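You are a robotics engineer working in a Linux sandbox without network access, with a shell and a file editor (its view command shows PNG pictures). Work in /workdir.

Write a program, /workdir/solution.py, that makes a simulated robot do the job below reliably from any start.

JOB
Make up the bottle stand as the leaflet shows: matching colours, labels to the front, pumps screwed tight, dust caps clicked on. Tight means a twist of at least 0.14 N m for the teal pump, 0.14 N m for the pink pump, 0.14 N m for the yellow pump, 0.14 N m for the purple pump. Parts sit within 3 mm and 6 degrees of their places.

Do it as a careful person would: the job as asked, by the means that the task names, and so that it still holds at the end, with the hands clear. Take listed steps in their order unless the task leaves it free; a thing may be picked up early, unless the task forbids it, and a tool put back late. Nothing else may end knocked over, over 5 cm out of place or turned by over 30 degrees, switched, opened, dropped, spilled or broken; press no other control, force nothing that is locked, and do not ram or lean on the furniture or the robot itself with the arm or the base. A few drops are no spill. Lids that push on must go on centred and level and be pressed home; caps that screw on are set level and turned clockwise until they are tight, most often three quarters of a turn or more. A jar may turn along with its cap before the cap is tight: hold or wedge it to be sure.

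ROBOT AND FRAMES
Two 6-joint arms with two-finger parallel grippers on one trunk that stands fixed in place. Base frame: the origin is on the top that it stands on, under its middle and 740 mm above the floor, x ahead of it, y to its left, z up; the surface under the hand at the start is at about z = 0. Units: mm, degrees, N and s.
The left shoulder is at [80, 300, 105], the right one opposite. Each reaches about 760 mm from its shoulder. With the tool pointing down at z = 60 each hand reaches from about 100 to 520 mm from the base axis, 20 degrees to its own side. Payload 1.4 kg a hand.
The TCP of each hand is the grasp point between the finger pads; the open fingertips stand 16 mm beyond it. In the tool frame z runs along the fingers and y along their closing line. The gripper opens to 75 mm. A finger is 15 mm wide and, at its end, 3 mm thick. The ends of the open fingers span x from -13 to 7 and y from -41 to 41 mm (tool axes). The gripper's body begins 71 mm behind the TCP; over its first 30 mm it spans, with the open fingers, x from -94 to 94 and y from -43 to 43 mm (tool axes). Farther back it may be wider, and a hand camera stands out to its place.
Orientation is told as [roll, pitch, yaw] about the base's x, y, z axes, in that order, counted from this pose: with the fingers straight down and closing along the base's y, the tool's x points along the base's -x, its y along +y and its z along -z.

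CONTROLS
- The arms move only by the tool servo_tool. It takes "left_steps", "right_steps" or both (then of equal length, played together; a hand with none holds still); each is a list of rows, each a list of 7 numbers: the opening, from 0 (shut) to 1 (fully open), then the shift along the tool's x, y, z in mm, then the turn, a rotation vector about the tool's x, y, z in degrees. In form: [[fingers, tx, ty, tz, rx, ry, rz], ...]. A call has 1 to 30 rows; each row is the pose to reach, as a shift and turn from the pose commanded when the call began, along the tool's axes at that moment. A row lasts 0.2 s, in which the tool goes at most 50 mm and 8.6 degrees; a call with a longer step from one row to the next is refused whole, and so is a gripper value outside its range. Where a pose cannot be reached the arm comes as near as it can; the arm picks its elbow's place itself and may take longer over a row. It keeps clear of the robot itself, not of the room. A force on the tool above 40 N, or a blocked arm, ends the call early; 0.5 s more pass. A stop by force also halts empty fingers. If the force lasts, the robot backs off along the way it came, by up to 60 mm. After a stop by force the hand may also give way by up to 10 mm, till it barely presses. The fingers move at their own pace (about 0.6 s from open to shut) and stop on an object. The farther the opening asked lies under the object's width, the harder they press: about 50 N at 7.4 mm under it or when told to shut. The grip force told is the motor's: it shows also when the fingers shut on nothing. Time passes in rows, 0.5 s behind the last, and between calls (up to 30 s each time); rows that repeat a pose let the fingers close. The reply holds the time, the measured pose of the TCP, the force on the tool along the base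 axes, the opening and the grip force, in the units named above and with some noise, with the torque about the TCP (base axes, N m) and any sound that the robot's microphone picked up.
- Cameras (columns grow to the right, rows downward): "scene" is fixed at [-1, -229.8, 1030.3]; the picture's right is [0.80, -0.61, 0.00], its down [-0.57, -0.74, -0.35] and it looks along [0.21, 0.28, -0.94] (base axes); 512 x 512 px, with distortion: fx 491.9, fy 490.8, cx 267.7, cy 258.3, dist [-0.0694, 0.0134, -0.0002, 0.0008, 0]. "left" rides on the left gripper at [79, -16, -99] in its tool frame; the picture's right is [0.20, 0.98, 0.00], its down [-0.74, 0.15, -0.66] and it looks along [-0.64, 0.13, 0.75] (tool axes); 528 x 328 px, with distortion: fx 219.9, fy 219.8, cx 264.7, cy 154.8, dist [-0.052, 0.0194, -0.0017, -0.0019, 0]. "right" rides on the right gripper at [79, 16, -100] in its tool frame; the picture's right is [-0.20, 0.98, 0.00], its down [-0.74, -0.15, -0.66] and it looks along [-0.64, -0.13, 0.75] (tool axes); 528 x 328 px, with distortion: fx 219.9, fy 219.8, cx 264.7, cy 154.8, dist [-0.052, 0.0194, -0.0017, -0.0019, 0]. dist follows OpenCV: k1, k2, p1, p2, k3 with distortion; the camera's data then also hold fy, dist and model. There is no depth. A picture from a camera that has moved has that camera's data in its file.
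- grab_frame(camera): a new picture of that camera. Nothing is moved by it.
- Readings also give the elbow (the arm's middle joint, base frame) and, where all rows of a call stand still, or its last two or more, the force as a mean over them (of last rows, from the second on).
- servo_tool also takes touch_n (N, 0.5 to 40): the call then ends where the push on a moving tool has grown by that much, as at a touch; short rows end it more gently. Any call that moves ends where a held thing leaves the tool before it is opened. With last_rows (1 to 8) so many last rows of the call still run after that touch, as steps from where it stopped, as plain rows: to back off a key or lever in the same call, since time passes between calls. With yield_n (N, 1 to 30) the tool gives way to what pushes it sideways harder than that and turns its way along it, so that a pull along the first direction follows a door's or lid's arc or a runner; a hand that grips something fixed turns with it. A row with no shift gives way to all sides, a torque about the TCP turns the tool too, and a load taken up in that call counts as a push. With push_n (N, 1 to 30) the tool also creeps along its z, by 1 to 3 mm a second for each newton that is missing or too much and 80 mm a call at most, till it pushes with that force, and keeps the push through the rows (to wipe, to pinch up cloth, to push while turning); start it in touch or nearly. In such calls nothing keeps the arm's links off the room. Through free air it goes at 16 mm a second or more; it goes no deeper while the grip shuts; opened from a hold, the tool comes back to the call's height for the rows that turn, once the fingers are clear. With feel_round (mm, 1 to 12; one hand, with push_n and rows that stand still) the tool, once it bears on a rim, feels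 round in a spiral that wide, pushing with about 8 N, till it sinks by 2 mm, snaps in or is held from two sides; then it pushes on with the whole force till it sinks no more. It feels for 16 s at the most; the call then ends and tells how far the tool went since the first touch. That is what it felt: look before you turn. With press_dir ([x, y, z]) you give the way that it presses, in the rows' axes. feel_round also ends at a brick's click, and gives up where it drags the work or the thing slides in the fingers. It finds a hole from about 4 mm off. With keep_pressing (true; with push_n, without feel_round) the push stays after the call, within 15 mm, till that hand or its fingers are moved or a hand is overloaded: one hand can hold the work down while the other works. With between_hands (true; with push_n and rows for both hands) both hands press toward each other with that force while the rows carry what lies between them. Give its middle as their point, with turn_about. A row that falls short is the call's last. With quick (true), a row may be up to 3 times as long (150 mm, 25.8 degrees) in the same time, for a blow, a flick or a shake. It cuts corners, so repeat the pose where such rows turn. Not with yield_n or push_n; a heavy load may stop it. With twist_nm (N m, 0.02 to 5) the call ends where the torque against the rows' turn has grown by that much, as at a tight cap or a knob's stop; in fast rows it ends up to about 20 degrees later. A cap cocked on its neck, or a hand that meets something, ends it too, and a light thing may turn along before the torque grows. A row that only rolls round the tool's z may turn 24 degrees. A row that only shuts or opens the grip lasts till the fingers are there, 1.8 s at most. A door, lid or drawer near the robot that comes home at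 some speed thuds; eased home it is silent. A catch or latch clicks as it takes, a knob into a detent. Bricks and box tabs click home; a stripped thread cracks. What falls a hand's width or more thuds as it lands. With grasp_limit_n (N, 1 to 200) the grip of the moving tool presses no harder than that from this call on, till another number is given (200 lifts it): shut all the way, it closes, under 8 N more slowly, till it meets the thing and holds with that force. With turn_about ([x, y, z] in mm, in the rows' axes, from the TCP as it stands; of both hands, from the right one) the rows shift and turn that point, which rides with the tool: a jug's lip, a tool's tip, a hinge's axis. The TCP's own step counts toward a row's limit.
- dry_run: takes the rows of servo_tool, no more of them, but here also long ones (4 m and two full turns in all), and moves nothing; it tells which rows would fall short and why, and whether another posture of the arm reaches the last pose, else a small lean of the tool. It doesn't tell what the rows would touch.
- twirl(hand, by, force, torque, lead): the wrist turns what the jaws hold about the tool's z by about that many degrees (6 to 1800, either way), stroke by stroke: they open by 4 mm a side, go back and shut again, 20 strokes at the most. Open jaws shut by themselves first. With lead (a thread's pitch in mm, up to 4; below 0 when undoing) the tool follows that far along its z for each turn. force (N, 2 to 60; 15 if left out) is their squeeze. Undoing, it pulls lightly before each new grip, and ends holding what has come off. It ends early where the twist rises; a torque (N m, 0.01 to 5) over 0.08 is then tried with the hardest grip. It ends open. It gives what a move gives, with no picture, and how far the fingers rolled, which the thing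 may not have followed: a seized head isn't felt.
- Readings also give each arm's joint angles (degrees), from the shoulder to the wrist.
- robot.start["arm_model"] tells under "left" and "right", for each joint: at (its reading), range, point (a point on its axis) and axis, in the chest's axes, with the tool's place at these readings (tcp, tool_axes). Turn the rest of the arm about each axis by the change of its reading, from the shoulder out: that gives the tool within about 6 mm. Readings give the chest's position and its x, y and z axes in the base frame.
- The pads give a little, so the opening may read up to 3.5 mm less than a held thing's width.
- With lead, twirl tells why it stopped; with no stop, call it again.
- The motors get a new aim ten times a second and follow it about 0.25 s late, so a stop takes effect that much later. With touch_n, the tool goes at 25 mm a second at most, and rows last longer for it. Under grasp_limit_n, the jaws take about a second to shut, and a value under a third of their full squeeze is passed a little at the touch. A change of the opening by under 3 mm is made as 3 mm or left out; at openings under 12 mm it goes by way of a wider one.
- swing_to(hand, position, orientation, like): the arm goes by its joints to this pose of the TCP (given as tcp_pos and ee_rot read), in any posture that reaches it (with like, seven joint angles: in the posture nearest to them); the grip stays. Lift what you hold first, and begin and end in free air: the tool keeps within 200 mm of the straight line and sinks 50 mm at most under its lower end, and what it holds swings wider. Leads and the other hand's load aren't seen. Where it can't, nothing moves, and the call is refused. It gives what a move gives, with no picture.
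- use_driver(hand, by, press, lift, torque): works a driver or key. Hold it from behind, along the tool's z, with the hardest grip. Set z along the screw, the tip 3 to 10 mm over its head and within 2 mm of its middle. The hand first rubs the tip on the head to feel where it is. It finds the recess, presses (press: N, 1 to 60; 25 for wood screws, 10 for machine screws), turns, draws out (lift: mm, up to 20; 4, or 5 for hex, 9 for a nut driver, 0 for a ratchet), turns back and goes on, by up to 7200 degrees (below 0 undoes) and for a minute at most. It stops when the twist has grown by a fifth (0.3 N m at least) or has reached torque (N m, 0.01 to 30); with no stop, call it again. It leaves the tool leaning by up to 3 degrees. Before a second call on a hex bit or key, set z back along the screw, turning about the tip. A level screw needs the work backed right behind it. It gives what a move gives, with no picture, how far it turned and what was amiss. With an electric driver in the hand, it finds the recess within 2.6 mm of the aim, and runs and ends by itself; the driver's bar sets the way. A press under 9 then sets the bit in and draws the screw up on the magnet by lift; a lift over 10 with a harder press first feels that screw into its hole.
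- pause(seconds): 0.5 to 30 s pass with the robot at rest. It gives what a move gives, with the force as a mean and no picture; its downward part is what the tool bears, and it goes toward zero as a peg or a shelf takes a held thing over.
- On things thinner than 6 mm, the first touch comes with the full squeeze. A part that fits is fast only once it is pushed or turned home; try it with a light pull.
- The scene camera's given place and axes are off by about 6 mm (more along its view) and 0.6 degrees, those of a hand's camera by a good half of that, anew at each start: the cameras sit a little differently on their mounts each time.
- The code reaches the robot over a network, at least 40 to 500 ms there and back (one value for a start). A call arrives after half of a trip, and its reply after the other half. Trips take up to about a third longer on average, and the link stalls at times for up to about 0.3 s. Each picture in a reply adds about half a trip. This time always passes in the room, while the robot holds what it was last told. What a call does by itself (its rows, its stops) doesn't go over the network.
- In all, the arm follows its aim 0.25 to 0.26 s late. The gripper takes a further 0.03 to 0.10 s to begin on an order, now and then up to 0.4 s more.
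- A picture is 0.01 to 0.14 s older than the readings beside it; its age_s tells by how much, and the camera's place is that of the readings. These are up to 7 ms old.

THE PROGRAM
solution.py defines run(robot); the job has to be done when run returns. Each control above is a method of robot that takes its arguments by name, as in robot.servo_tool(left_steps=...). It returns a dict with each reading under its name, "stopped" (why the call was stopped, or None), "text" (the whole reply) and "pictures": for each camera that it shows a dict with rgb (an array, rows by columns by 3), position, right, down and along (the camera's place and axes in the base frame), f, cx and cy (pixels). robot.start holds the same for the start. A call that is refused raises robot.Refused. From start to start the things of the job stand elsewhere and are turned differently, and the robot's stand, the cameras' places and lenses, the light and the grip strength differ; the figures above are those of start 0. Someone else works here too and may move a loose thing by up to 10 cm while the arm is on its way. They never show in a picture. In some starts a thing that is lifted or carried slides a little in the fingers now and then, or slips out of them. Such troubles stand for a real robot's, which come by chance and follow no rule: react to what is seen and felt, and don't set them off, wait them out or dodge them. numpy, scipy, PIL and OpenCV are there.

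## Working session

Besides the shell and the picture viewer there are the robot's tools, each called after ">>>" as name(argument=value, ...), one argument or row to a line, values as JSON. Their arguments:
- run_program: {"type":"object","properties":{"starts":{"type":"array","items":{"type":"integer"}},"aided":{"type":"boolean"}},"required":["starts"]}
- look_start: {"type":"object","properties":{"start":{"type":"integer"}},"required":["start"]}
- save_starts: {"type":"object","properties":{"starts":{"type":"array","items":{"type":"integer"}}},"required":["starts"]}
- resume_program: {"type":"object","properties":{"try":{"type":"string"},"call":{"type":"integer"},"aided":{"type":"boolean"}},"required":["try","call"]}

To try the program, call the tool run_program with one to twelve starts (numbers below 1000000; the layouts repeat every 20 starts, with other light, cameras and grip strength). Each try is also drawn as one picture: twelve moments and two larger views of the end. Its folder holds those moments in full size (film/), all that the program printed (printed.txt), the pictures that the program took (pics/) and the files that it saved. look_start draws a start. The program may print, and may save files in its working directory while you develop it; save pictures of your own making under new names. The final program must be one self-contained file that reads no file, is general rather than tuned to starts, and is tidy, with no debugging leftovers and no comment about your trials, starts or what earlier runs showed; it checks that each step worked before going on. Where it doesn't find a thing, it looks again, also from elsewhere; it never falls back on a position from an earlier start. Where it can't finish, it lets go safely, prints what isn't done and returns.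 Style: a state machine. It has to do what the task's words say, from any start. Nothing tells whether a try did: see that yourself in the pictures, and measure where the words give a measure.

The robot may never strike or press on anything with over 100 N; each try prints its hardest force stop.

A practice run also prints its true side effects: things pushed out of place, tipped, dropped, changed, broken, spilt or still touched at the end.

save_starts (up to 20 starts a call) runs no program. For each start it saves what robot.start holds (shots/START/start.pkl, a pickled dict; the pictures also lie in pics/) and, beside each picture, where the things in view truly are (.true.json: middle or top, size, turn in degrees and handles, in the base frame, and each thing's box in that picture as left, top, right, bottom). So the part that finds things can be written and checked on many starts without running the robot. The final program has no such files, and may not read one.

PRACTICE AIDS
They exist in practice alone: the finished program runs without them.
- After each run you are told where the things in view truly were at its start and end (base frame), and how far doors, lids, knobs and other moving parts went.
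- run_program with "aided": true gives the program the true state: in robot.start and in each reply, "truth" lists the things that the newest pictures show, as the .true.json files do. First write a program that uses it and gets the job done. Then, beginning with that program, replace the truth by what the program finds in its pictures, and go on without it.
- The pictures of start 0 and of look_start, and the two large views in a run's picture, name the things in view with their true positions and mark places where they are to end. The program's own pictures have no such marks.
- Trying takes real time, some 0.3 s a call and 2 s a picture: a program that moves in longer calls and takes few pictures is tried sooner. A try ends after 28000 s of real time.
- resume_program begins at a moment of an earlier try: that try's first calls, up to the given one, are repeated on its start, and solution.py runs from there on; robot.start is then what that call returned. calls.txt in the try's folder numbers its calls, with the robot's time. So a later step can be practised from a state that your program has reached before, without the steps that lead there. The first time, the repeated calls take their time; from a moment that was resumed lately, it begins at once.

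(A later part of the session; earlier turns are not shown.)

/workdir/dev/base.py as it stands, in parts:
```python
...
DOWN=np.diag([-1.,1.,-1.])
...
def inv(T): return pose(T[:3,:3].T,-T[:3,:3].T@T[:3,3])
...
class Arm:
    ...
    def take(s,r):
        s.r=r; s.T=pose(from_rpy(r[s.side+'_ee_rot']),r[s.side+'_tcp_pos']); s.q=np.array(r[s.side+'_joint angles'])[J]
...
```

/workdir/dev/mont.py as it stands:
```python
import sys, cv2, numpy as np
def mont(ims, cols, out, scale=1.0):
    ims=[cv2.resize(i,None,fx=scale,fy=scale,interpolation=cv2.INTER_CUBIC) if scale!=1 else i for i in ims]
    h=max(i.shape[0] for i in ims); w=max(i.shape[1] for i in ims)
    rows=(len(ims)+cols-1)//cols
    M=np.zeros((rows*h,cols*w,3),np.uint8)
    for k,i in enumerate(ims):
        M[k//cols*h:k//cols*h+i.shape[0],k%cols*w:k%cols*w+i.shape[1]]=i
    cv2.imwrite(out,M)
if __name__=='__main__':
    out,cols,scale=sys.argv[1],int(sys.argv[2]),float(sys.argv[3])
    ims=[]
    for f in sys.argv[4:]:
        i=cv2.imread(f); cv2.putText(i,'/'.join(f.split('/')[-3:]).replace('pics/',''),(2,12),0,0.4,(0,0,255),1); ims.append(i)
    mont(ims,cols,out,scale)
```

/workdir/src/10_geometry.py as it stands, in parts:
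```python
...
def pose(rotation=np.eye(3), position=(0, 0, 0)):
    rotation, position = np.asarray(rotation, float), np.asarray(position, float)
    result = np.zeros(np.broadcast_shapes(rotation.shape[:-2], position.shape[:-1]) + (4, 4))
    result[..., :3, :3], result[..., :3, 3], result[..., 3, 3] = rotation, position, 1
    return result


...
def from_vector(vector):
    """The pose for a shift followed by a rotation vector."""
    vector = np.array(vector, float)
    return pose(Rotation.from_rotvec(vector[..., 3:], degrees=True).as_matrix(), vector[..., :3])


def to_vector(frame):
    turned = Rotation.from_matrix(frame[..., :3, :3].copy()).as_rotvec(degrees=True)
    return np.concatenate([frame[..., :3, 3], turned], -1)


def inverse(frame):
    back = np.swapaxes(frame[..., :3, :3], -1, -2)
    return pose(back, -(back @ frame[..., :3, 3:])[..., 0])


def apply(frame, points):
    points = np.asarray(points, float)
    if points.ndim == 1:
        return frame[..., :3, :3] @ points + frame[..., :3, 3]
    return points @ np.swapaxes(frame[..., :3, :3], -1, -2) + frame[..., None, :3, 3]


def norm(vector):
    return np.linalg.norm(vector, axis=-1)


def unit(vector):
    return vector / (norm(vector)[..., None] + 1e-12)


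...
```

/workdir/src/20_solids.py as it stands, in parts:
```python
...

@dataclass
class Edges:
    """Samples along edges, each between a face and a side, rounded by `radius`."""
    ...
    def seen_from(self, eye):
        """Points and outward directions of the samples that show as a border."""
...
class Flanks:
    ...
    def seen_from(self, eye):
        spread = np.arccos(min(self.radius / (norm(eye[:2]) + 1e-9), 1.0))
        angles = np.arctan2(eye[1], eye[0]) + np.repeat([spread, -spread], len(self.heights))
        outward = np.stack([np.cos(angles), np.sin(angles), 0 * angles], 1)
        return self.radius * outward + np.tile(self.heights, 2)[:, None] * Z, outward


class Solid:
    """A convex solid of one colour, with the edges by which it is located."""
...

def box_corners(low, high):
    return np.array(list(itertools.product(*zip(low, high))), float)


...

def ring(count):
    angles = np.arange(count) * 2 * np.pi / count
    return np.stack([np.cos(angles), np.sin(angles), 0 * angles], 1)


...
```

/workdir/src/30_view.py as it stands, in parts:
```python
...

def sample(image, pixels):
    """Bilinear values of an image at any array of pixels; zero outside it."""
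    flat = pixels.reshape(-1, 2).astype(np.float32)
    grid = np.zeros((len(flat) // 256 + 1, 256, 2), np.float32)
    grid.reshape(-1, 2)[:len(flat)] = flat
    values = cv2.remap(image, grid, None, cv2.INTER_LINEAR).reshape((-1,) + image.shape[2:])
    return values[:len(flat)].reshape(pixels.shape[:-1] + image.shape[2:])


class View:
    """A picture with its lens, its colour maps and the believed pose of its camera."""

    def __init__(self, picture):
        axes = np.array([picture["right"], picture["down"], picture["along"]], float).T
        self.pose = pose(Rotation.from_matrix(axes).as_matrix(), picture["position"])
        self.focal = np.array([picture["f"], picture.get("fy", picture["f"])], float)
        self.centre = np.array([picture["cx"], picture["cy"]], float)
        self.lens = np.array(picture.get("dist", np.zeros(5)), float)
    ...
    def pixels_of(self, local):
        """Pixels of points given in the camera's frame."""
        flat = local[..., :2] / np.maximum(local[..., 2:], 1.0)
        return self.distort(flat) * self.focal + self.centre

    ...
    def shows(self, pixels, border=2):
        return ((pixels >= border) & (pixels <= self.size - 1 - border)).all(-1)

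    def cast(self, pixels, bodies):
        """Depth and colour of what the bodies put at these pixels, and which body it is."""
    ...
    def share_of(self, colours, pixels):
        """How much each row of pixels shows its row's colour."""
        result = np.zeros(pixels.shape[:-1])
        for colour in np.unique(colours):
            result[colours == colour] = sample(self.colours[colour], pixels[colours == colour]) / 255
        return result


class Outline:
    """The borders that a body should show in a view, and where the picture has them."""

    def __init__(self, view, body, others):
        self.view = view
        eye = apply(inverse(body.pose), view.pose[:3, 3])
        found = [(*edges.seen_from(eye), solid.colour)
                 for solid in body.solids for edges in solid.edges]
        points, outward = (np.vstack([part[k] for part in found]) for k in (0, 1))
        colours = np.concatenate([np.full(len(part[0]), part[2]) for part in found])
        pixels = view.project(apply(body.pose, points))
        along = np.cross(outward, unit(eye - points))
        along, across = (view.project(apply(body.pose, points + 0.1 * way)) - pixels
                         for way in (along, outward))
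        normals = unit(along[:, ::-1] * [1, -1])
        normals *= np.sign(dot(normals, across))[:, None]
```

```bash
cd /workdir/dev; cat > col1.py <<'E'
import cv2,numpy as np,glob
np.set_printoptions(precision=2,suppress=True,linewidth=200)
W=dict(teal=(140,198,.45),table=(198,238,.15),purple=(240,300,.35),pink=(305,368,.25),wood=(10,35,.45),yellow=(36,70,.65))
for wb in (0,.5,1):
  st={k:[] for k in W}; T=[]; H=np.zeros((100,360))
  for f in sorted(glob.glob('/workdir/shots/*/pics/*.png')):
    im=cv2.GaussianBlur(cv2.imread(f)[...,::-1].astype(np.float32)/255,(0,0),.7)
    h,s,v=cv2.split(cv2.cvtColor(im,cv2.COLOR_RGB2HSV)); m=(h>195)&(h<245)&(s>.12)&(v>.25)
    t=np.median(im[m],0); T.append([t[0]/t[1],t[2]/t[1],t[2]])
    im=im*(np.array([.75,1,1.3])/(t/t[1])).astype(np.float32)**wb
    h,s,v=cv2.split(cv2.cvtColor(im,cv2.COLOR_RGB2HSV)); v=v/t[2]; H+=np.histogram2d(s[v>.6]*100,h[v>.6],[100,360],[[0,100],[0,360]])[0]; h=np.where(h<8,h+360,h)
    for k,(a,b,c) in W.items():
        m=cv2.erode(((h>a)&(h<b)&(s>c)&(v>.3)).astype(np.uint8),np.ones((3,3)))>0
        if m.sum()>60: st[k].append([np.median(x[m]) for x in (h,s,v)])
  print('wb',wb,np.percentile(T,[0,10,50,90,100],axis=0).T.round(2).tolist())
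  for k in W: print('  ',k,len(st[k]),*np.percentile(st[k],[0,10,50,90,100],axis=0).T)
  cv2.imwrite(f'/workdir/tmp/h{wb}.png',cv2.resize(np.clip(np.log1p(H)*30,0,255).astype(np.uint8),None,fx=3,fy=3))
E
python3 col1.py
```

```text
wb 0 [[0.75, 0.8, 0.84, 0.88, 0.96], [1.1, 1.13, 1.18, 1.23, 1.25], [0.37, 0.47, 0.53, 0.61, 0.7]]
   teal 45 [170.06 174.98 178.98 183.35 185.26] [0.53 0.55 0.59 0.64 0.68] [0.42 0.56 0.68 0.78 0.88]
   table 59 [207.28 209.26 212.18 214.82 215.86] [0.16 0.23 0.28 0.35 0.39] [0.99 1.   1.   1.01 1.02]
   purple 36 [243.58 253.13 259.78 264.59 270.48] [0.38 0.4  0.42 0.44 0.47] [0.57 0.68 0.82 0.94 1.09]
   pink 41 [343.2  349.22 354.49 360.84 364.56] [0.27 0.36 0.39 0.42 0.48] [0.94 1.06 1.22 1.44 1.6 ]
   wood 35 [24.88 27.61 29.23 31.42 33.51] [0.46 0.47 0.5  0.52 0.58] [0.58 0.75 0.99 1.08 1.34]
   yellow 32 [37.74 39.11 41.43 43.95 45.37] [0.69 0.7  0.73 0.77 0.78] [0.74 0.98 1.17 1.33 1.56]
wb 0.5 [[0.75, 0.8, 0.84, 0.88, 0.96], [1.1, 1.13, 1.18, 1.23, 1.25], [0.37, 0.47, 0.53, 0.61, 0.7]]
   teal 48 [177.64 179.81 183.11 186.17 187.51] [0.51 0.57 0.61 0.66 0.7 ] [0.41 0.58 0.7  0.8  0.91]
   table 60 [210.34 211.18 212.24 213.16 214.47] [0.27 0.33 0.36 0.38 0.41] [1.01 1.03 1.05 1.07 1.17]
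   purple 39 [243.45 249.02 252.03 256.81 263.34] [0.36 0.42 0.44 0.46 0.48] [0.61 0.73 0.87 1.01 1.18]
   pink 41 [338.43 341.79 347.7  353.04 356.62] [0.34 0.34 0.36 0.38 0.4 ] [0.87 0.99 1.13 1.3  1.43]
   wood 18 [23.59 29.56 31.25 32.09 32.45] [0.46 0.46 0.47 0.49 0.59] [0.56 0.64 0.85 1.08 1.19]
   yellow 26 [41.57 42.87 44.52 46.09 46.55] [0.69 0.7  0.73 0.75 0.75] [0.72 0.9  1.07 1.19 1.55]
wb 1 [[0.75, 0.8, 0.84, 0.88, 0.96], [1.1, 1.13, 1.18, 1.23, 1.25], [0.37, 0.47, 0.53, 0.61, 0.7]]
   teal 48 [183.03 185.69 187.13 189.1  190.11] [0.55 0.61 0.65 0.7  0.72] [0.47 0.63 0.72 0.85 0.95]
   table 60 [211.99 212.22 212.53 212.72 212.88] [0.4  0.41 0.42 0.42 0.43] [1.01 1.05 1.09 1.14 1.25]
   purple 45 [242.81 245.06 246.83 248.47 249.53] [0.4  0.41 0.46 0.48 0.5 ] [0.65 0.76 0.93 1.05 1.24]
   pink 40 [326.18 330.27 339.32 346.09 354.8 ] [0.3  0.31 0.33 0.35 0.51] [0.81 0.93 1.07 1.18 1.25]
   wood 1 [25.41 25.41 25.41 25.41 25.41] [0.55 0.55 0.55 0.55 0.55] [0.97 0.97 0.97 0.97 0.97]
   yellow 20 [46.47 46.57 47.35 48.86 49.85] [0.67 0.69 0.71 0.74 0.76] [0.68 0.83 0.97 1.07 1.17]
```

```bash
cd /workdir; python3 - <<'E'
s=open('src/30_view.py').read()
s=s[:s.index('class Outline:')]
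s=s.replace('''class View:''','''def colour_maps(image):
    """One soft mask per colour, with light and colour cast judged by the blue table."""
    hue, strength, light = cv2.split(cv2.cvtColor(image[::3, ::3], cv2.COLOR_RGB2HSV))
    blue = image[::3, ::3][(hue > 195) & (hue < 240) & (strength > 0.1) & (light > 0.22)]
    table = np.median(blue, 0) if len(blue) > 200 else TABLE_TINT * 0.45
    balanced = (image * TABLE_TINT / table / TABLE_TINT[2]).astype(np.float32)
    hue, strength, light = cv2.split(cv2.cvtColor(balanced, cv2.COLOR_RGB2HSV))

    def tinted(low, high, least, darkest):
        return ((hue - low) % 360 < high - low) & (strength > least) & (light > darkest)

    masks = {
        TEAL: tinted(150, 197, 0.33, 0.15),
        PINK: tinted(322, 373, 0.2, 0.45),
        YELLOW: tinted(35, 68, 0.5, 0.4) & (hue + 60 * strength > 73),
        PURPLE: tinted(241, 300, 0.22, 0.3),
        TABLE: tinted(197, 235, 0.17, 0.35),
        WHITE: (strength < 0.3) & (light > 0.9) & ~tinted(130, 375, 0.12, 0),
        GREY: (strength < 0.19) & (light > 0.68) & ~tinted(270, 480, 0.06, 0),
    }
    masks[WOOD] = tinted(14, 40, 0.3, 0.25) & ~masks[YELLOW]
    masks[DARK] = (light < 0.8) & ~np.any(list(masks.values()), 0)
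    return {colour: cv2.GaussianBlur(mask.astype(np.uint8) * 255, (0, 0), 0.7)
            for colour, mask in masks.items()}


class View:''')
s+='''class Outline:
    """The borders that a body should show in a view, and where the picture has them."""

    def __init__(self, view, body, others):
        self.view = view
        eye = apply(inverse(body.pose), view.pose[:3, 3])
        parts = [(*edges.seen_from(eye), solid.colour)
                 for solid in body.solids for edges in solid.edges]
        points, outward = (np.vstack([part[k] for part in parts]) for k in (0, 1))
        colours = np.concatenate([np.full(len(part[0]), part[2]) for part in parts])
        to_camera = inverse(view.pose) @ body.pose
        local = apply(to_camera, points)
        pixels = view.pixels_of(local)
        along, across = (view.pixels_of(apply(to_camera, points + 0.1 * way)) - pixels
                         for way in (np.cross(outward, unit(eye - points)), outward))
        normals = unit(along[:, ::-1] * [1, -1])
        normals *= np.sign(dot(normals, across))[:, None]

        shown = np.flatnonzero(view.shows(pixels, 4) & (local[:, 2] > 15))
        probes = pixels[shown, None] + np.array([-1.3, 2, -3.5, 3.5])[:, None] * normals[shown, None]
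        depth, colour, owner = (values.reshape(-1, 4) for values in view.cast(
            probes.reshape(-1, 2), [body, *others, *view.robot_parts]))
        nearer = depth < norm(local[shown])[:, None] - np.where(owner == 0, 14, 2)
        shown = shown[(owner[:, 0] == 0) & (colour[:, 0] == colours[shown])
                      & (colour[:, 1] != colours[shown]) & ~nearer[:, 1]
                      & ~(nearer & (owner != 0)).any(1)]
        self.points, self.colours = points[shown], colours[shown]
        self.pixels, self.normals = pixels[shown], normals[shown]
        self.found = np.zeros(len(shown), bool)

    def snap(self, reach):
        """Move each pixel to the likeliest border within `reach` of it."""
        steps = np.arange(-reach - 2, reach + 2.1, 0.5)
        line = self.pixels[:, None] + steps[:, None] * self.normals[:, None]
        profile, share = sample(self.view.image, line), self.view.share_of(self.colours, line)
        contrast = norm(profile[:, 6:-2] - profile[:, 2:-6]) * self.view.shows(line[:, 4:-4])
        leaving = share[:, :-8] * (1 - 0.8 * share[:, 8:])
        steps, rows = steps[4:-4], np.arange(len(line))
        peak = contrast >= np.maximum(np.roll(contrast, 1, 1), np.roll(contrast, -1, 1))
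        peak[:, [0, -1]] = False
        score = peak * np.sqrt(contrast) * (0.15 + leaving) * np.exp(-0.5 * (steps / reach) ** 2)
        best = score.argmax(1).clip(1, len(steps) - 2)
        before, top, after = (contrast[rows, best + k] for k in (-1, 0, 1))
        offset = steps[best] + 0.25 * ((before - after) / (before - 2 * top + after - 1e-9)).clip(-1, 1)
        self.pixels = self.pixels + offset[:, None] * self.normals
        self.found = peak[rows, best] & (top > 0.035) & (
            (leaving[rows, best] > 0.15) | np.isin(self.colours, (GREY, WHITE, DARK)))
        self.weights = self.found * np.minimum(top / 0.12, 1)

    def misfit(self, body_pose):
        """Pixels by which the body, so placed, misses each found border."""
        pixels = self.view.pixels_of(apply(inverse(self.view.pose) @ body_pose, self.points))
        return dot(pixels - self.pixels, self.normals)


@dataclass
class Fit:
    pose: np.ndarray
    matched: int                # border samples that agree with the pose
    expected: int
    information: np.ndarray

    @property
    def support(self):
        return self.matched / (self.expected + 4)


def fit_body(body, views, others, spread, reaches=(6, 3, 2), frame=None):
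    """Lay a body's outline on the pictures. `spread` tells how far its pose may be off, along
    and about the axes of `frame` (its own, if none is given)."""
    frame = body.pose if frame is None else frame
    rest = inverse(frame) @ body.pose
    prior = np.diag(np.maximum(spread, 1e-3) ** -2.0)
    nudges = np.vstack([np.zeros(6), 1e-2 * np.eye(6)])
    change = np.zeros(6)
    for reach in reaches:
        moved = Body(body.solids, frame @ from_vector(change) @ rest)
        outlines = [Outline(view, moved, others) for view in views]
        for outline in outlines:
            outline.snap(reach)
        weights = np.concatenate([outline.weights for outline in outlines])
        for scale in np.maximum(reach * np.array([0.6, 0.35, 0.2, 0.2]), 0.4):
            poses = frame @ from_vector(change + nudges) @ rest
            misfits = np.hstack([outline.misfit(poses) for outline in outlines])
            slopes = (misfits[1:] - misfits[0]) / 1e-2
            weighted = slopes * weights / (1 + (misfits[0] / scale) ** 2) ** 1.5 / EDGE_NOISE ** 2
            information = weighted @ slopes.T
            change = change - np.linalg.solve(information + prior, weighted @ misfits[0] + prior @ change)
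    matched = int(((weights > 0) & (abs(misfits[0]) < 1.0)).sum())
    return Fit(frame @ from_vector(change) @ rest, matched, len(weights), information)


'''
s=s.replace('''def sample(image''','''TABLE_TINT = np.array([0.84, 1.0, 1.18])
EDGE_NOISE = 0.6            # pixels


def sample(image''')
open('src/30_view.py','w').write(s)
s=open('src/20_solids.py').read()
s=s.replace('''@dataclass
class Edges:''','''TEAL, PINK, YELLOW, PURPLE, WHITE, GREY, DARK, WOOD, TABLE = range(9)
SET_COLOURS = {TEAL: "teal", PINK: "pink", YELLOW: "yellow", PURPLE: "purple"}


@dataclass
class Edges:''')
s=s.replace('''def box_corners''','''@dataclass(eq=False)
class Body:
    solids: list
    pose: np.ndarray


def box_corners''')
open('src/20_solids.py','w').write(s)
E
cat > dev/lib.py <<'E'
import glob,pickle,sys,time,json
for _f in sorted(glob.glob('/workdir/src/[0-8]*.py')): exec(compile(open(_f).read(),_f,'exec'))
sys.path.insert(0,'/workdir/dev')
from mont import mont
np.set_printoptions(precision=2,suppress=True,linewidth=200)
def show(view,bodies,others=(),s=2,box_=None,snap=2,flip=False):
    im=cv2.resize((view.image[...,::-1]*255).clip(0,255).astype(np.uint8),None,fx=s,fy=s,interpolation=cv2.INTER_CUBIC); allp=[]
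    for b in bodies:
        o=Outline(view,b,[x for x in list(bodies)+list(others) if x is not b]); P=o.pixels.copy(); allp.append(P)
        if snap:
            o.snap(snap)
            for u in o.pixels[o.found]: cv2.circle(im,tuple(((u+.5)*s-.5).round().astype(int).tolist()),1,(0,255,0),-1)
        for u in P: cv2.circle(im,tuple(((u+.5)*s-.5).round().astype(int).tolist()),1,(0,0,255),-1)
    if box_ is not None:
        if np.ndim(box_)==0:
            P=np.vstack(allp); c=(P.mean(0) if len(P) else view.size/2); c=np.clip(c,box_,view.size-box_); box_=[c[0]-box_,c[1]-box_,c[0]+box_,c[1]+box_]
        x0,y0,x1,y1=(int(v*s) for v in box_); im=im[y0:y1,x0:x1]
    return im[::-1,::-1].copy() if flip else im
PAL={TEAL:(128,128,0),PINK:(160,120,255),YELLOW:(0,220,255),PURPLE:(200,50,130),WHITE:(255,255,255),GREY:(0,200,0),DARK:(50,50,50),WOOD:(30,80,150),TABLE:(200,120,60)}
def classimg(view):
    im=np.zeros(view.image.shape,np.uint8)
    for c in (TABLE,DARK,WHITE,GREY,WOOD,TEAL,PINK,YELLOW,PURPLE): im[view.colours[c]>127]=PAL[c]
    return im
E
cat > dev/t1.py <<'E'
from lib import *
ims=[]
for s,c in ((3,'right'),(11,'right'),(11,'left'),(2,'scene'),(8,'scene'),(0,'scene')):
    v=View(pickle.load(open(f'/workdir/shots/{s}/start.pkl','rb'))['pictures'][c]); ims.append(classimg(v)[(0 if c!='scene' else 100):][:328])
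mont(ims,3,'/workdir/tmp/a.png')
E
cd dev; python3 t1.py
```

```text
(no output)
```

View /workdir/tmp/a.png

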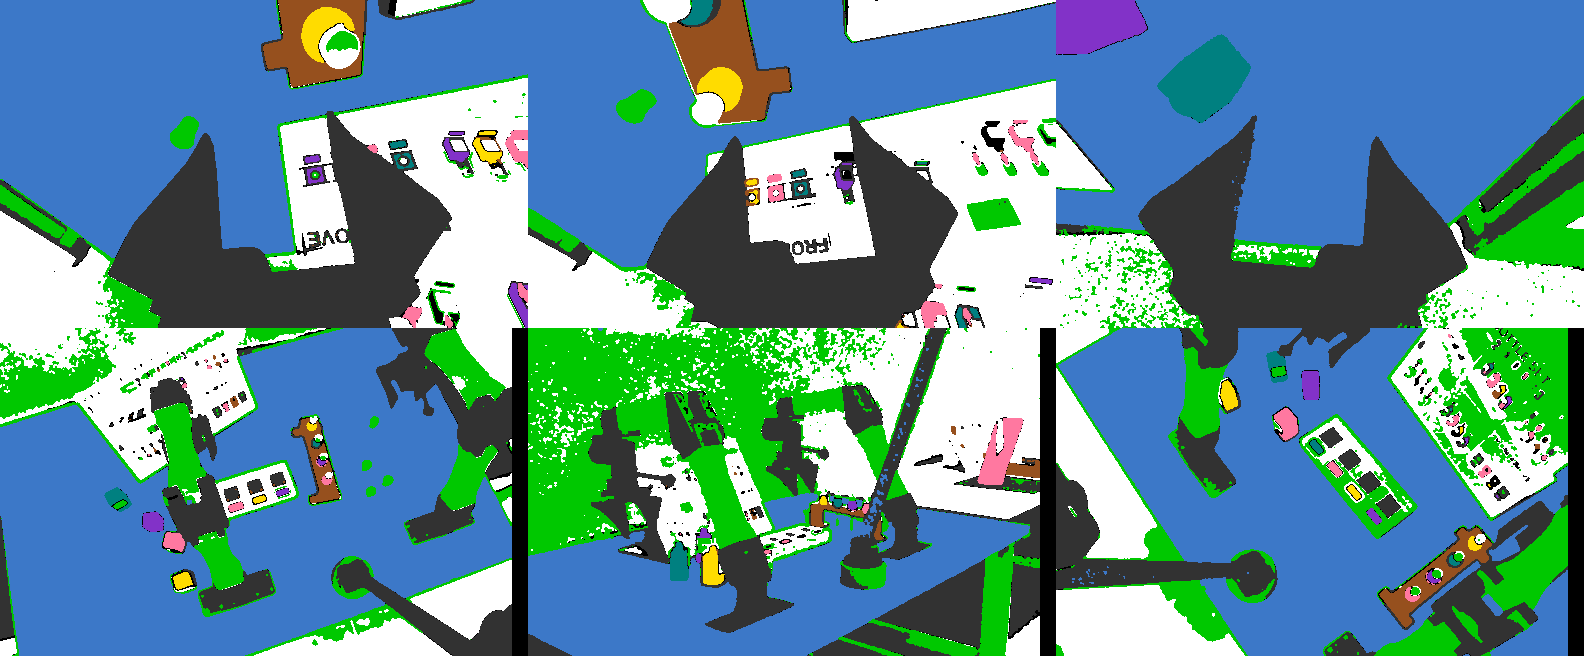

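```bash
cd /workdir; python3 - <<'E'
s=open('src/20_solids.py').read()
a=s.index('def box_corners'); b=s.index('def ring(')
s=s[:a]+'''def block(colour, corners, edged=True, rounding=0.0, painted=None):
    """A six-sided solid from its corners in x, y, z order; `painted` is the face of a decal."""
    corners = np.array(corners, float)
    grid = corners.reshape(2, 2, 2, 3)
    normals = {}
    for axis, end in itertools.product(range(3), range(2)):
        face = grid.take(end, axis)
        normal = unit(np.cross(face[1, 1] - face[0, 0], face[1, 0] - face[0, 1]))
        normals[axis, end] = normal * np.sign(normal @ (face.mean((0, 1)) - corners.mean(0)))
    samples = []
    for first, second in itertools.permutations(normals, 2):
        wanted = first < second if painted is None else normals[first] @ painted > 0.9
        if wanted and first[0] != second[0]:
            ends = dict([first, second])
            start, stop = grid[tuple(ends.get(axis, slice(None)) for axis in range(3))]
            length = norm(stop - start)
            for step in np.linspace(2.2, length - 2.2, int(length / 3.5)):
                samples.append([start + step * unit(stop - start), normals[first], normals[second]])
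    edges = [Edges(*np.swapaxes(samples, 0, 1), rounding, painted is not None)] if edged else []
    return Solid(colour, corners, edges)


def box(colour, xs, ys, zs, **style):
    return block(colour, list(itertools.product(xs, ys, zs)), **style)


'''+s[b:]
open('src/20_solids.py','w').write(s)
E
cat > dev/shapefit.py <<'E'
from lib import *
def reading(r,side): return pose(Rotation.from_euler('xyz',r[side+'_ee_rot'],degrees=True).as_matrix(),r[side+'_tcp_pos'])@DOWN
def predicted(view,body,o):
    """signed distance of measured pixels to the outline of another body"""
    eye=apply(inverse(body.pose),view.pose[:3,3])
    P=np.vstack([e.seen_from(eye)[0] for s in body.solids for e in s.edges]); return P
def shape_slopes(view,pose_,o,shapes,eps):
    from scipy.spatial import cKDTree
    base=o.misfit(pose_); out=[]; keep=o.points
    for sh in shapes:
        P=predicted(view,Body(sh,pose_),o); d,i=cKDTree(P).query(keep); o.points=np.where((d<6*eps)[:,None],P[i],keep); out.append((o.misfit(pose_)-base)/eps)
    o.points=keep; return np.array(out)
def joint_fit(build,g0,gs,groups,schedule):
    """groups: dict(items=[(view,arg,others)],frame,rest,spread,x)"""
    keys=list(g0); g=np.array([g0[k] for k in keys],float); ginit=g.copy(); gs=np.array([gs.get(k,gs['*']) for k in keys]); eps=1e-2
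    nud=np.vstack([np.zeros(6),eps*np.eye(6)])
    for reach in schedule:
        cache={}
        def shapes(arg):
            if arg not in cache: cache[arg]=[build(dict(zip(keys,g+d)),arg) for d in np.vstack([0*g,eps*np.eye(len(g))])]
            return cache[arg]
        H=np.diag(gs**-2.); b=-H@(g-ginit); st=[]; res=[]
        for G in groups:
            A=np.zeros((6+len(g),)*2); c=np.zeros(6+len(g)); A[:6,:6]=np.diag(np.maximum(G['spread'],1e-3)**-2.); c[:6]=-A[:6,:6]@G['x']
            Ps=G['frame']@from_vector(G['x']+nud)@G['rest']
            for view,arg,others in G['items']:
                sh=shapes(arg); o=Outline(view,Body(sh[0],Ps[0]),others)
                if len(o.points)<5: continue
                o.snap(reach); m=o.misfit(Ps); Jm=np.vstack([(m[1:]-m[0])/eps,shape_slopes(view,Ps[0],o,sh[1:],eps)])
                w=o.weights/(1+(m[0]/max(.4,reach*.25))**2)**1.5/.36; A+=(Jm*w)@Jm.T; c-=(Jm*w)@m[0]; res.append(m[0][o.found])
            Ai=np.linalg.inv(A[:6,:6]); H+=A[6:,6:]-A[6:,:6]@Ai@A[:6,6:]; b+=c[6:]-A[6:,:6]@Ai@c[:6]; st.append((Ai,A[:6,6:],c[:6]))
        dg=np.linalg.solve(H,b); g=g+dg
        for G,(Ai,B,c) in zip(groups,st): G['x']=G['x']+Ai@(c-B@dg); G['pose']=G['frame']@from_vector(G['x'])@G['rest']
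        res=np.concatenate(res)
    print('n',len(res),'med',np.median(abs(res)).round(3),'in',np.mean(abs(res)<.7).round(3))
    print(' '.join(f'{k}={v:.2f}({s:.2f})' for k,v,s in zip(keys,g,np.sqrt(np.diag(np.linalg.inv(H))))))
    return dict(zip(keys,g))
E
cat > dev/fit_finger.py <<'E'
from shapefit import *
def fingers(d,opening):
    st=[(16,d['a0'],d['b0'],d['t0']),(d['z1'],d['a1'],d['b1'],d['t1']),(d['z2'],d['a2'],d['b2'],d['t2']),(-35,d['a3'],d['b3'],d['t3']),(-62,-94,12,28)]
    out=[]
    for sg in (1,-1):
        for k in range(4):
            out.append(block(DARK,[[s[1+i],sg*(opening/2+d['y']+j*s[3]),s[0]] for i in (0,1) for j in (0,1) for s in st[k:k+2]],edged=k<3))
    return out+[box(DARK,(-94,12),(-50,50),(-101,-60),edged=False)]
g0=dict(a0=-6,b0=5,t0=2.5,z1=8,a1=-14,b1=5,t1=4,z2=-5,a2=-27,b2=5,t2=7,a3=-55,b3=5,t3=18,y=0)
groups=[]
def add(items,start,side):
    Xg=inverse(reading(start,side))@View(start['pictures'][side]).pose
    vs=[]
    for p,o in items:
        v=View(p); v.pose=Xg; vs.append((v,round(o*2)/2,[]))
    f=fit_body(Body(fingers(g0,75),np.eye(4)),[vs[0][0]],[],[3.5]*3+[.35]*3,(20,12,6),Xg)
    groups.append(dict(items=vs,frame=Xg,rest=inverse(Xg),spread=np.array([3.5]*3+[.35]*3),x=to_vector(inverse(Xg)@f.pose@Xg)))
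for d in sorted(glob.glob('/workdir/runs/00[34]_*')):
    start,log=pickle.load(open(d+'/log.pkl','rb'))
    for side in ('left','right'):
        it=[]
        for k,sd,G,r in log:
            if k=='go': last=r
            elif side in r['pictures']: it.append((r['pictures'][side],last[side+'_opening']))
        add(it[:2]+[i for i in it if i[1]<70],start,side)
for s in range(20):
    start=pickle.load(open(f'/workdir/shots/{s}/start.pkl','rb'))
    if s not in (0,5,9,12):
        for side in ('left','right'): add([(start['pictures'][side],75)],start,side)
d=joint_fit(fingers,g0,{'*':3,'y':.05},groups,[6,6,4,4,3,3,2,2,2])
for G in groups[:10]: print([i[1] for i in G['items']],(inverse(G['pose'])@G['frame'])[:3,3]-G['frame'][:3,3],G['x'][3:])
print(np.std([G['x'] for G in groups],0),np.mean([G['x'] for G in groups],0))
mont([show(v,[Body(fingers(d,o),G['pose'])],s=3,box_=(110,90,420,260)) for G in groups[4:6] for v,o,_ in G['items'][1:4:2]],2,'/workdir/tmp/a.png')
E
cd dev; time python3 fit_finger.py
```

```text
n 5492 med 0.279 in 0.805
a0=-6.00(3.00) b0=5.00(3.00) t0=2.50(3.00) z1=15.76(0.11) a1=-7.59(0.53) b1=5.20(0.52) t1=2.44(0.08) z2=-4.65(0.20) a2=-23.63(0.53) b2=3.74(0.51) t2=6.24(0.07) a3=-43.73(0.53) b3=7.08(0.51) t3=14.29(0.11) y=0.19(0.02)
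[75.0, 75.0, 38.0, 23.0, 0.0] [-7.35  4.89  7.82] [-0.23  0.26  0.01]
[75.0, 75.0, 38.0, 23.0, 0.0] [ 2.4  -0.12 -2.15] [ 0.05 -0.07 -0.17]
[75.0, 75.0, 38.0, 23.0, 0.0] [-4.09  4.75  2.66] [0.09 0.2  0.07]
[75.0, 75.0, 38.0, 23.0, 0.0] [-2.8  -1.49  3.74] [ 0.1  -0.21  0.23]
[75.0, 75.0, 38.0, 23.0, 0.0] [-3.8   1.02  0.66] [-0.13  0.1   0.12]
[75.0, 75.0, 38.0, 23.0, 0.0] [-1.25 -3.68  0.21] [-0.09 -0.16 -0.42]
[75.0, 75.0, 38.0, 23.0, 0.0] [ 2.67  0.51 -7.89] [-0.2   0.24  0.05]
[75.0, 75.0, 38.0, 23.0, 0.0] [-3.84  0.07 -0.34] [ 0.24 -0.04 -0.23]
[75.0, 75.0, 38.0, 23.0, 0.0] [ 1.44  2.4  -2.96] [-0.24  0.06  0.55]
[75.0, 75.0, 38.0, 23.0, 0.0] [-0.69 -1.65 -0.35] [ 0.32 -0.24 -0.23]
[2.05 1.71 4.22 0.12 0.14 0.28] [-1.   -1.15  0.21  0.01 -0.04 -0.05]
real	0m15.945s
user	0m15.474s
sys	0m0.725s
```

View /workdir/tmp/a.png

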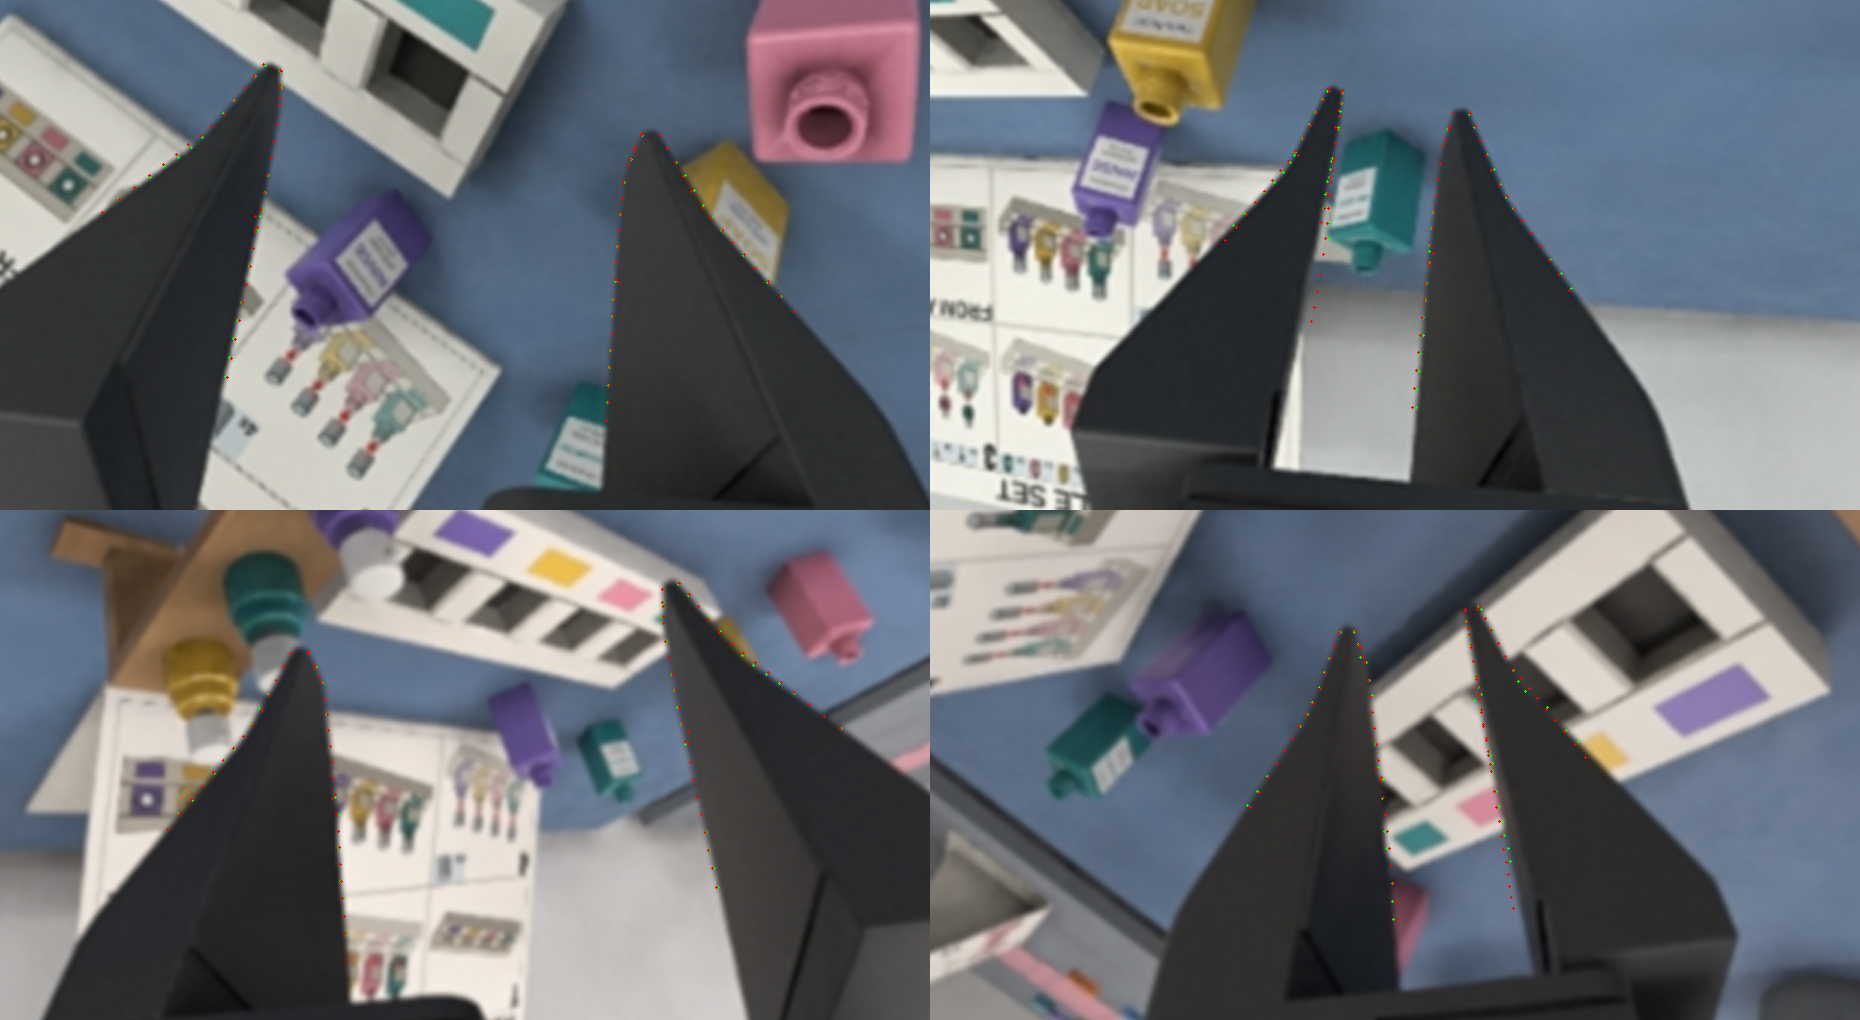

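```bash
cd /workdir; python3 - <<'E'
s=open('src/20_solids.py').read()
s=s.replace('''            length = norm(stop - start)
            for step in np.linspace(2.2, length - 2.2, int(length / 3.5)):
                samples.append([start + step * unit(stop - start), normals[first], normals[second]])
''','''            for point in np.linspace(start, stop, int(norm(stop - start) / spacing) + 3)[1:-1]:
                samples.append([point, normals[first], normals[second]])
''').replace("rounding=0.0, painted=None):","rounding=0.0, painted=None, spacing=4.1):")
open('src/20_solids.py','w').write(s)
s=open('dev/fit_finger.py').read()
a=s.index("    st=[(16"); b=s.index("groups=[]")
s=s[:a]+'''    st=[(16,d['a0'],d['b0'],d['y0'],d['t0']),(d['z2'],d['a2'],d['b2'],d['y2'],d['t2']),(-40,d['a3'],d['b3'],d['y3'],d['t3']),(-62,-94,12,3,28)]
    out=[]
    for sg in (1,-1):
        for k in range(3):
            out.append(block(DARK,[[s[1+i],sg*(opening/2+s[3+j]),s[0]] for i in (0,1) for j in (0,1) for s in st[k:k+2]],edged=k<2,spacing=2.9))
    return out+[box(DARK,(-94,12),(-50,50),(-101,-60),edged=False)]
g0=dict(a0=-7,b0=5,y0=0,t0=2.5,z2=-5,a2=-24,b2=4,y2=0,t2=6.4,a3=-48,b3=7,y3=1.2,t3=16)
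'''+s[b:]
s=s.replace("    Xg=inverse(reading(start,side))@View(start['pictures'][side]).pose","    Xg=inverse(reading(start,side))@View(items[0][0]).pose").replace("round(o*2)/2","round(o,1)").replace("it.append((r['pictures'][side],last[side+'_opening']))","first=first if it else last; it.append((r['pictures'][side],last[side+'_opening']))").replace("if i[1]<70],start,side)","if i[1]<70],first,side)").replace("(inverse(G['pose'])@G['frame'])[:3,3]-G['frame'][:3,3],","(inverse(G['pose'])@G['frame'])[:3,3]-G['frame'][:3,3],G['frame'][:3,3],")
open('dev/fit_finger.py','w').write(s)
E
cd dev; time python3 fit_finger.py
```

```text
n 7523 med 0.182 in 0.853
a0=-5.95(0.52) b0=5.46(0.51) y0=0.00(0.04) t0=3.18(0.06) z2=-2.27(0.22) a2=-21.89(0.53) b2=3.91(0.51) y2=0.20(0.03) t2=6.15(0.07) a3=-56.53(0.61) b3=7.02(0.50) y3=2.83(0.07) t3=17.80(0.11)
[75.0, 75.0, 38.0, 23.0, 0.0] [-7.3  4.3  8.1] [ 79.18 -16.19 -98.49] [-0.27  0.13 -0.23]
[75.0, 75.0, 38.0, 23.0, 0.0] [ 3.88  0.28 -2.16] [ 78.08  17.09 -98.75] [ 0.17 -0.21  0.09]
[75.1, 75.1, 38.0, 22.9, 0.0] [-2.96  4.11  3.88] [ 78.84 -16.86 -98.9 ] [ 0.22  0.04 -0.05]
[75.1, 75.1, 38.0, 22.9, 0.0] [-1.59 -1.01  3.77] [ 77.87  16.53 -98.73] [ 0.41 -0.3   0.45]
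[75.1, 75.1, 38.1, 23.0, 0.0] [-3.5   0.38  1.45] [ 79.45 -16.06 -98.91] [-0.22 -0.04 -0.11]
[75.1, 75.1, 38.1, 23.0, 0.0] [ 0.22 -4.27  1.26] [ 79.87  16.65 -99.75] [ 0.06 -0.12 -0.2 ]
[75.1, 75.1, 38.1, 23.1, 0.0] [ 3.19  0.12 -7.1 ] [ 79.43 -16.11 -99.02] [-0.27  0.1  -0.11]
[75.1, 75.1, 38.1, 23.1, 0.0] [-3.05  0.01  0.37] [ 79.53  15.46 -99.79] [ 0.25 -0.04  0.06]
[74.9, 74.9, 38.0, 23.2, 0.0] [ 1.64  1.4  -2.03] [ 79.44 -16.11 -98.57] [-0.23 -0.18  0.25]
[74.9, 74.9, 38.0, 23.2, 0.0] [ 0.22 -1.14  0.45] [ 78.61  17.34 -98.99] [ 0.45 -0.26 -0.05]
[2.   1.73 4.25 0.19 0.15 0.19] [-0.9  -0.06  0.28  0.05 -0.08 -0.04]
real	0m14.960s
user	0m14.795s
sys	0m0.533s
```

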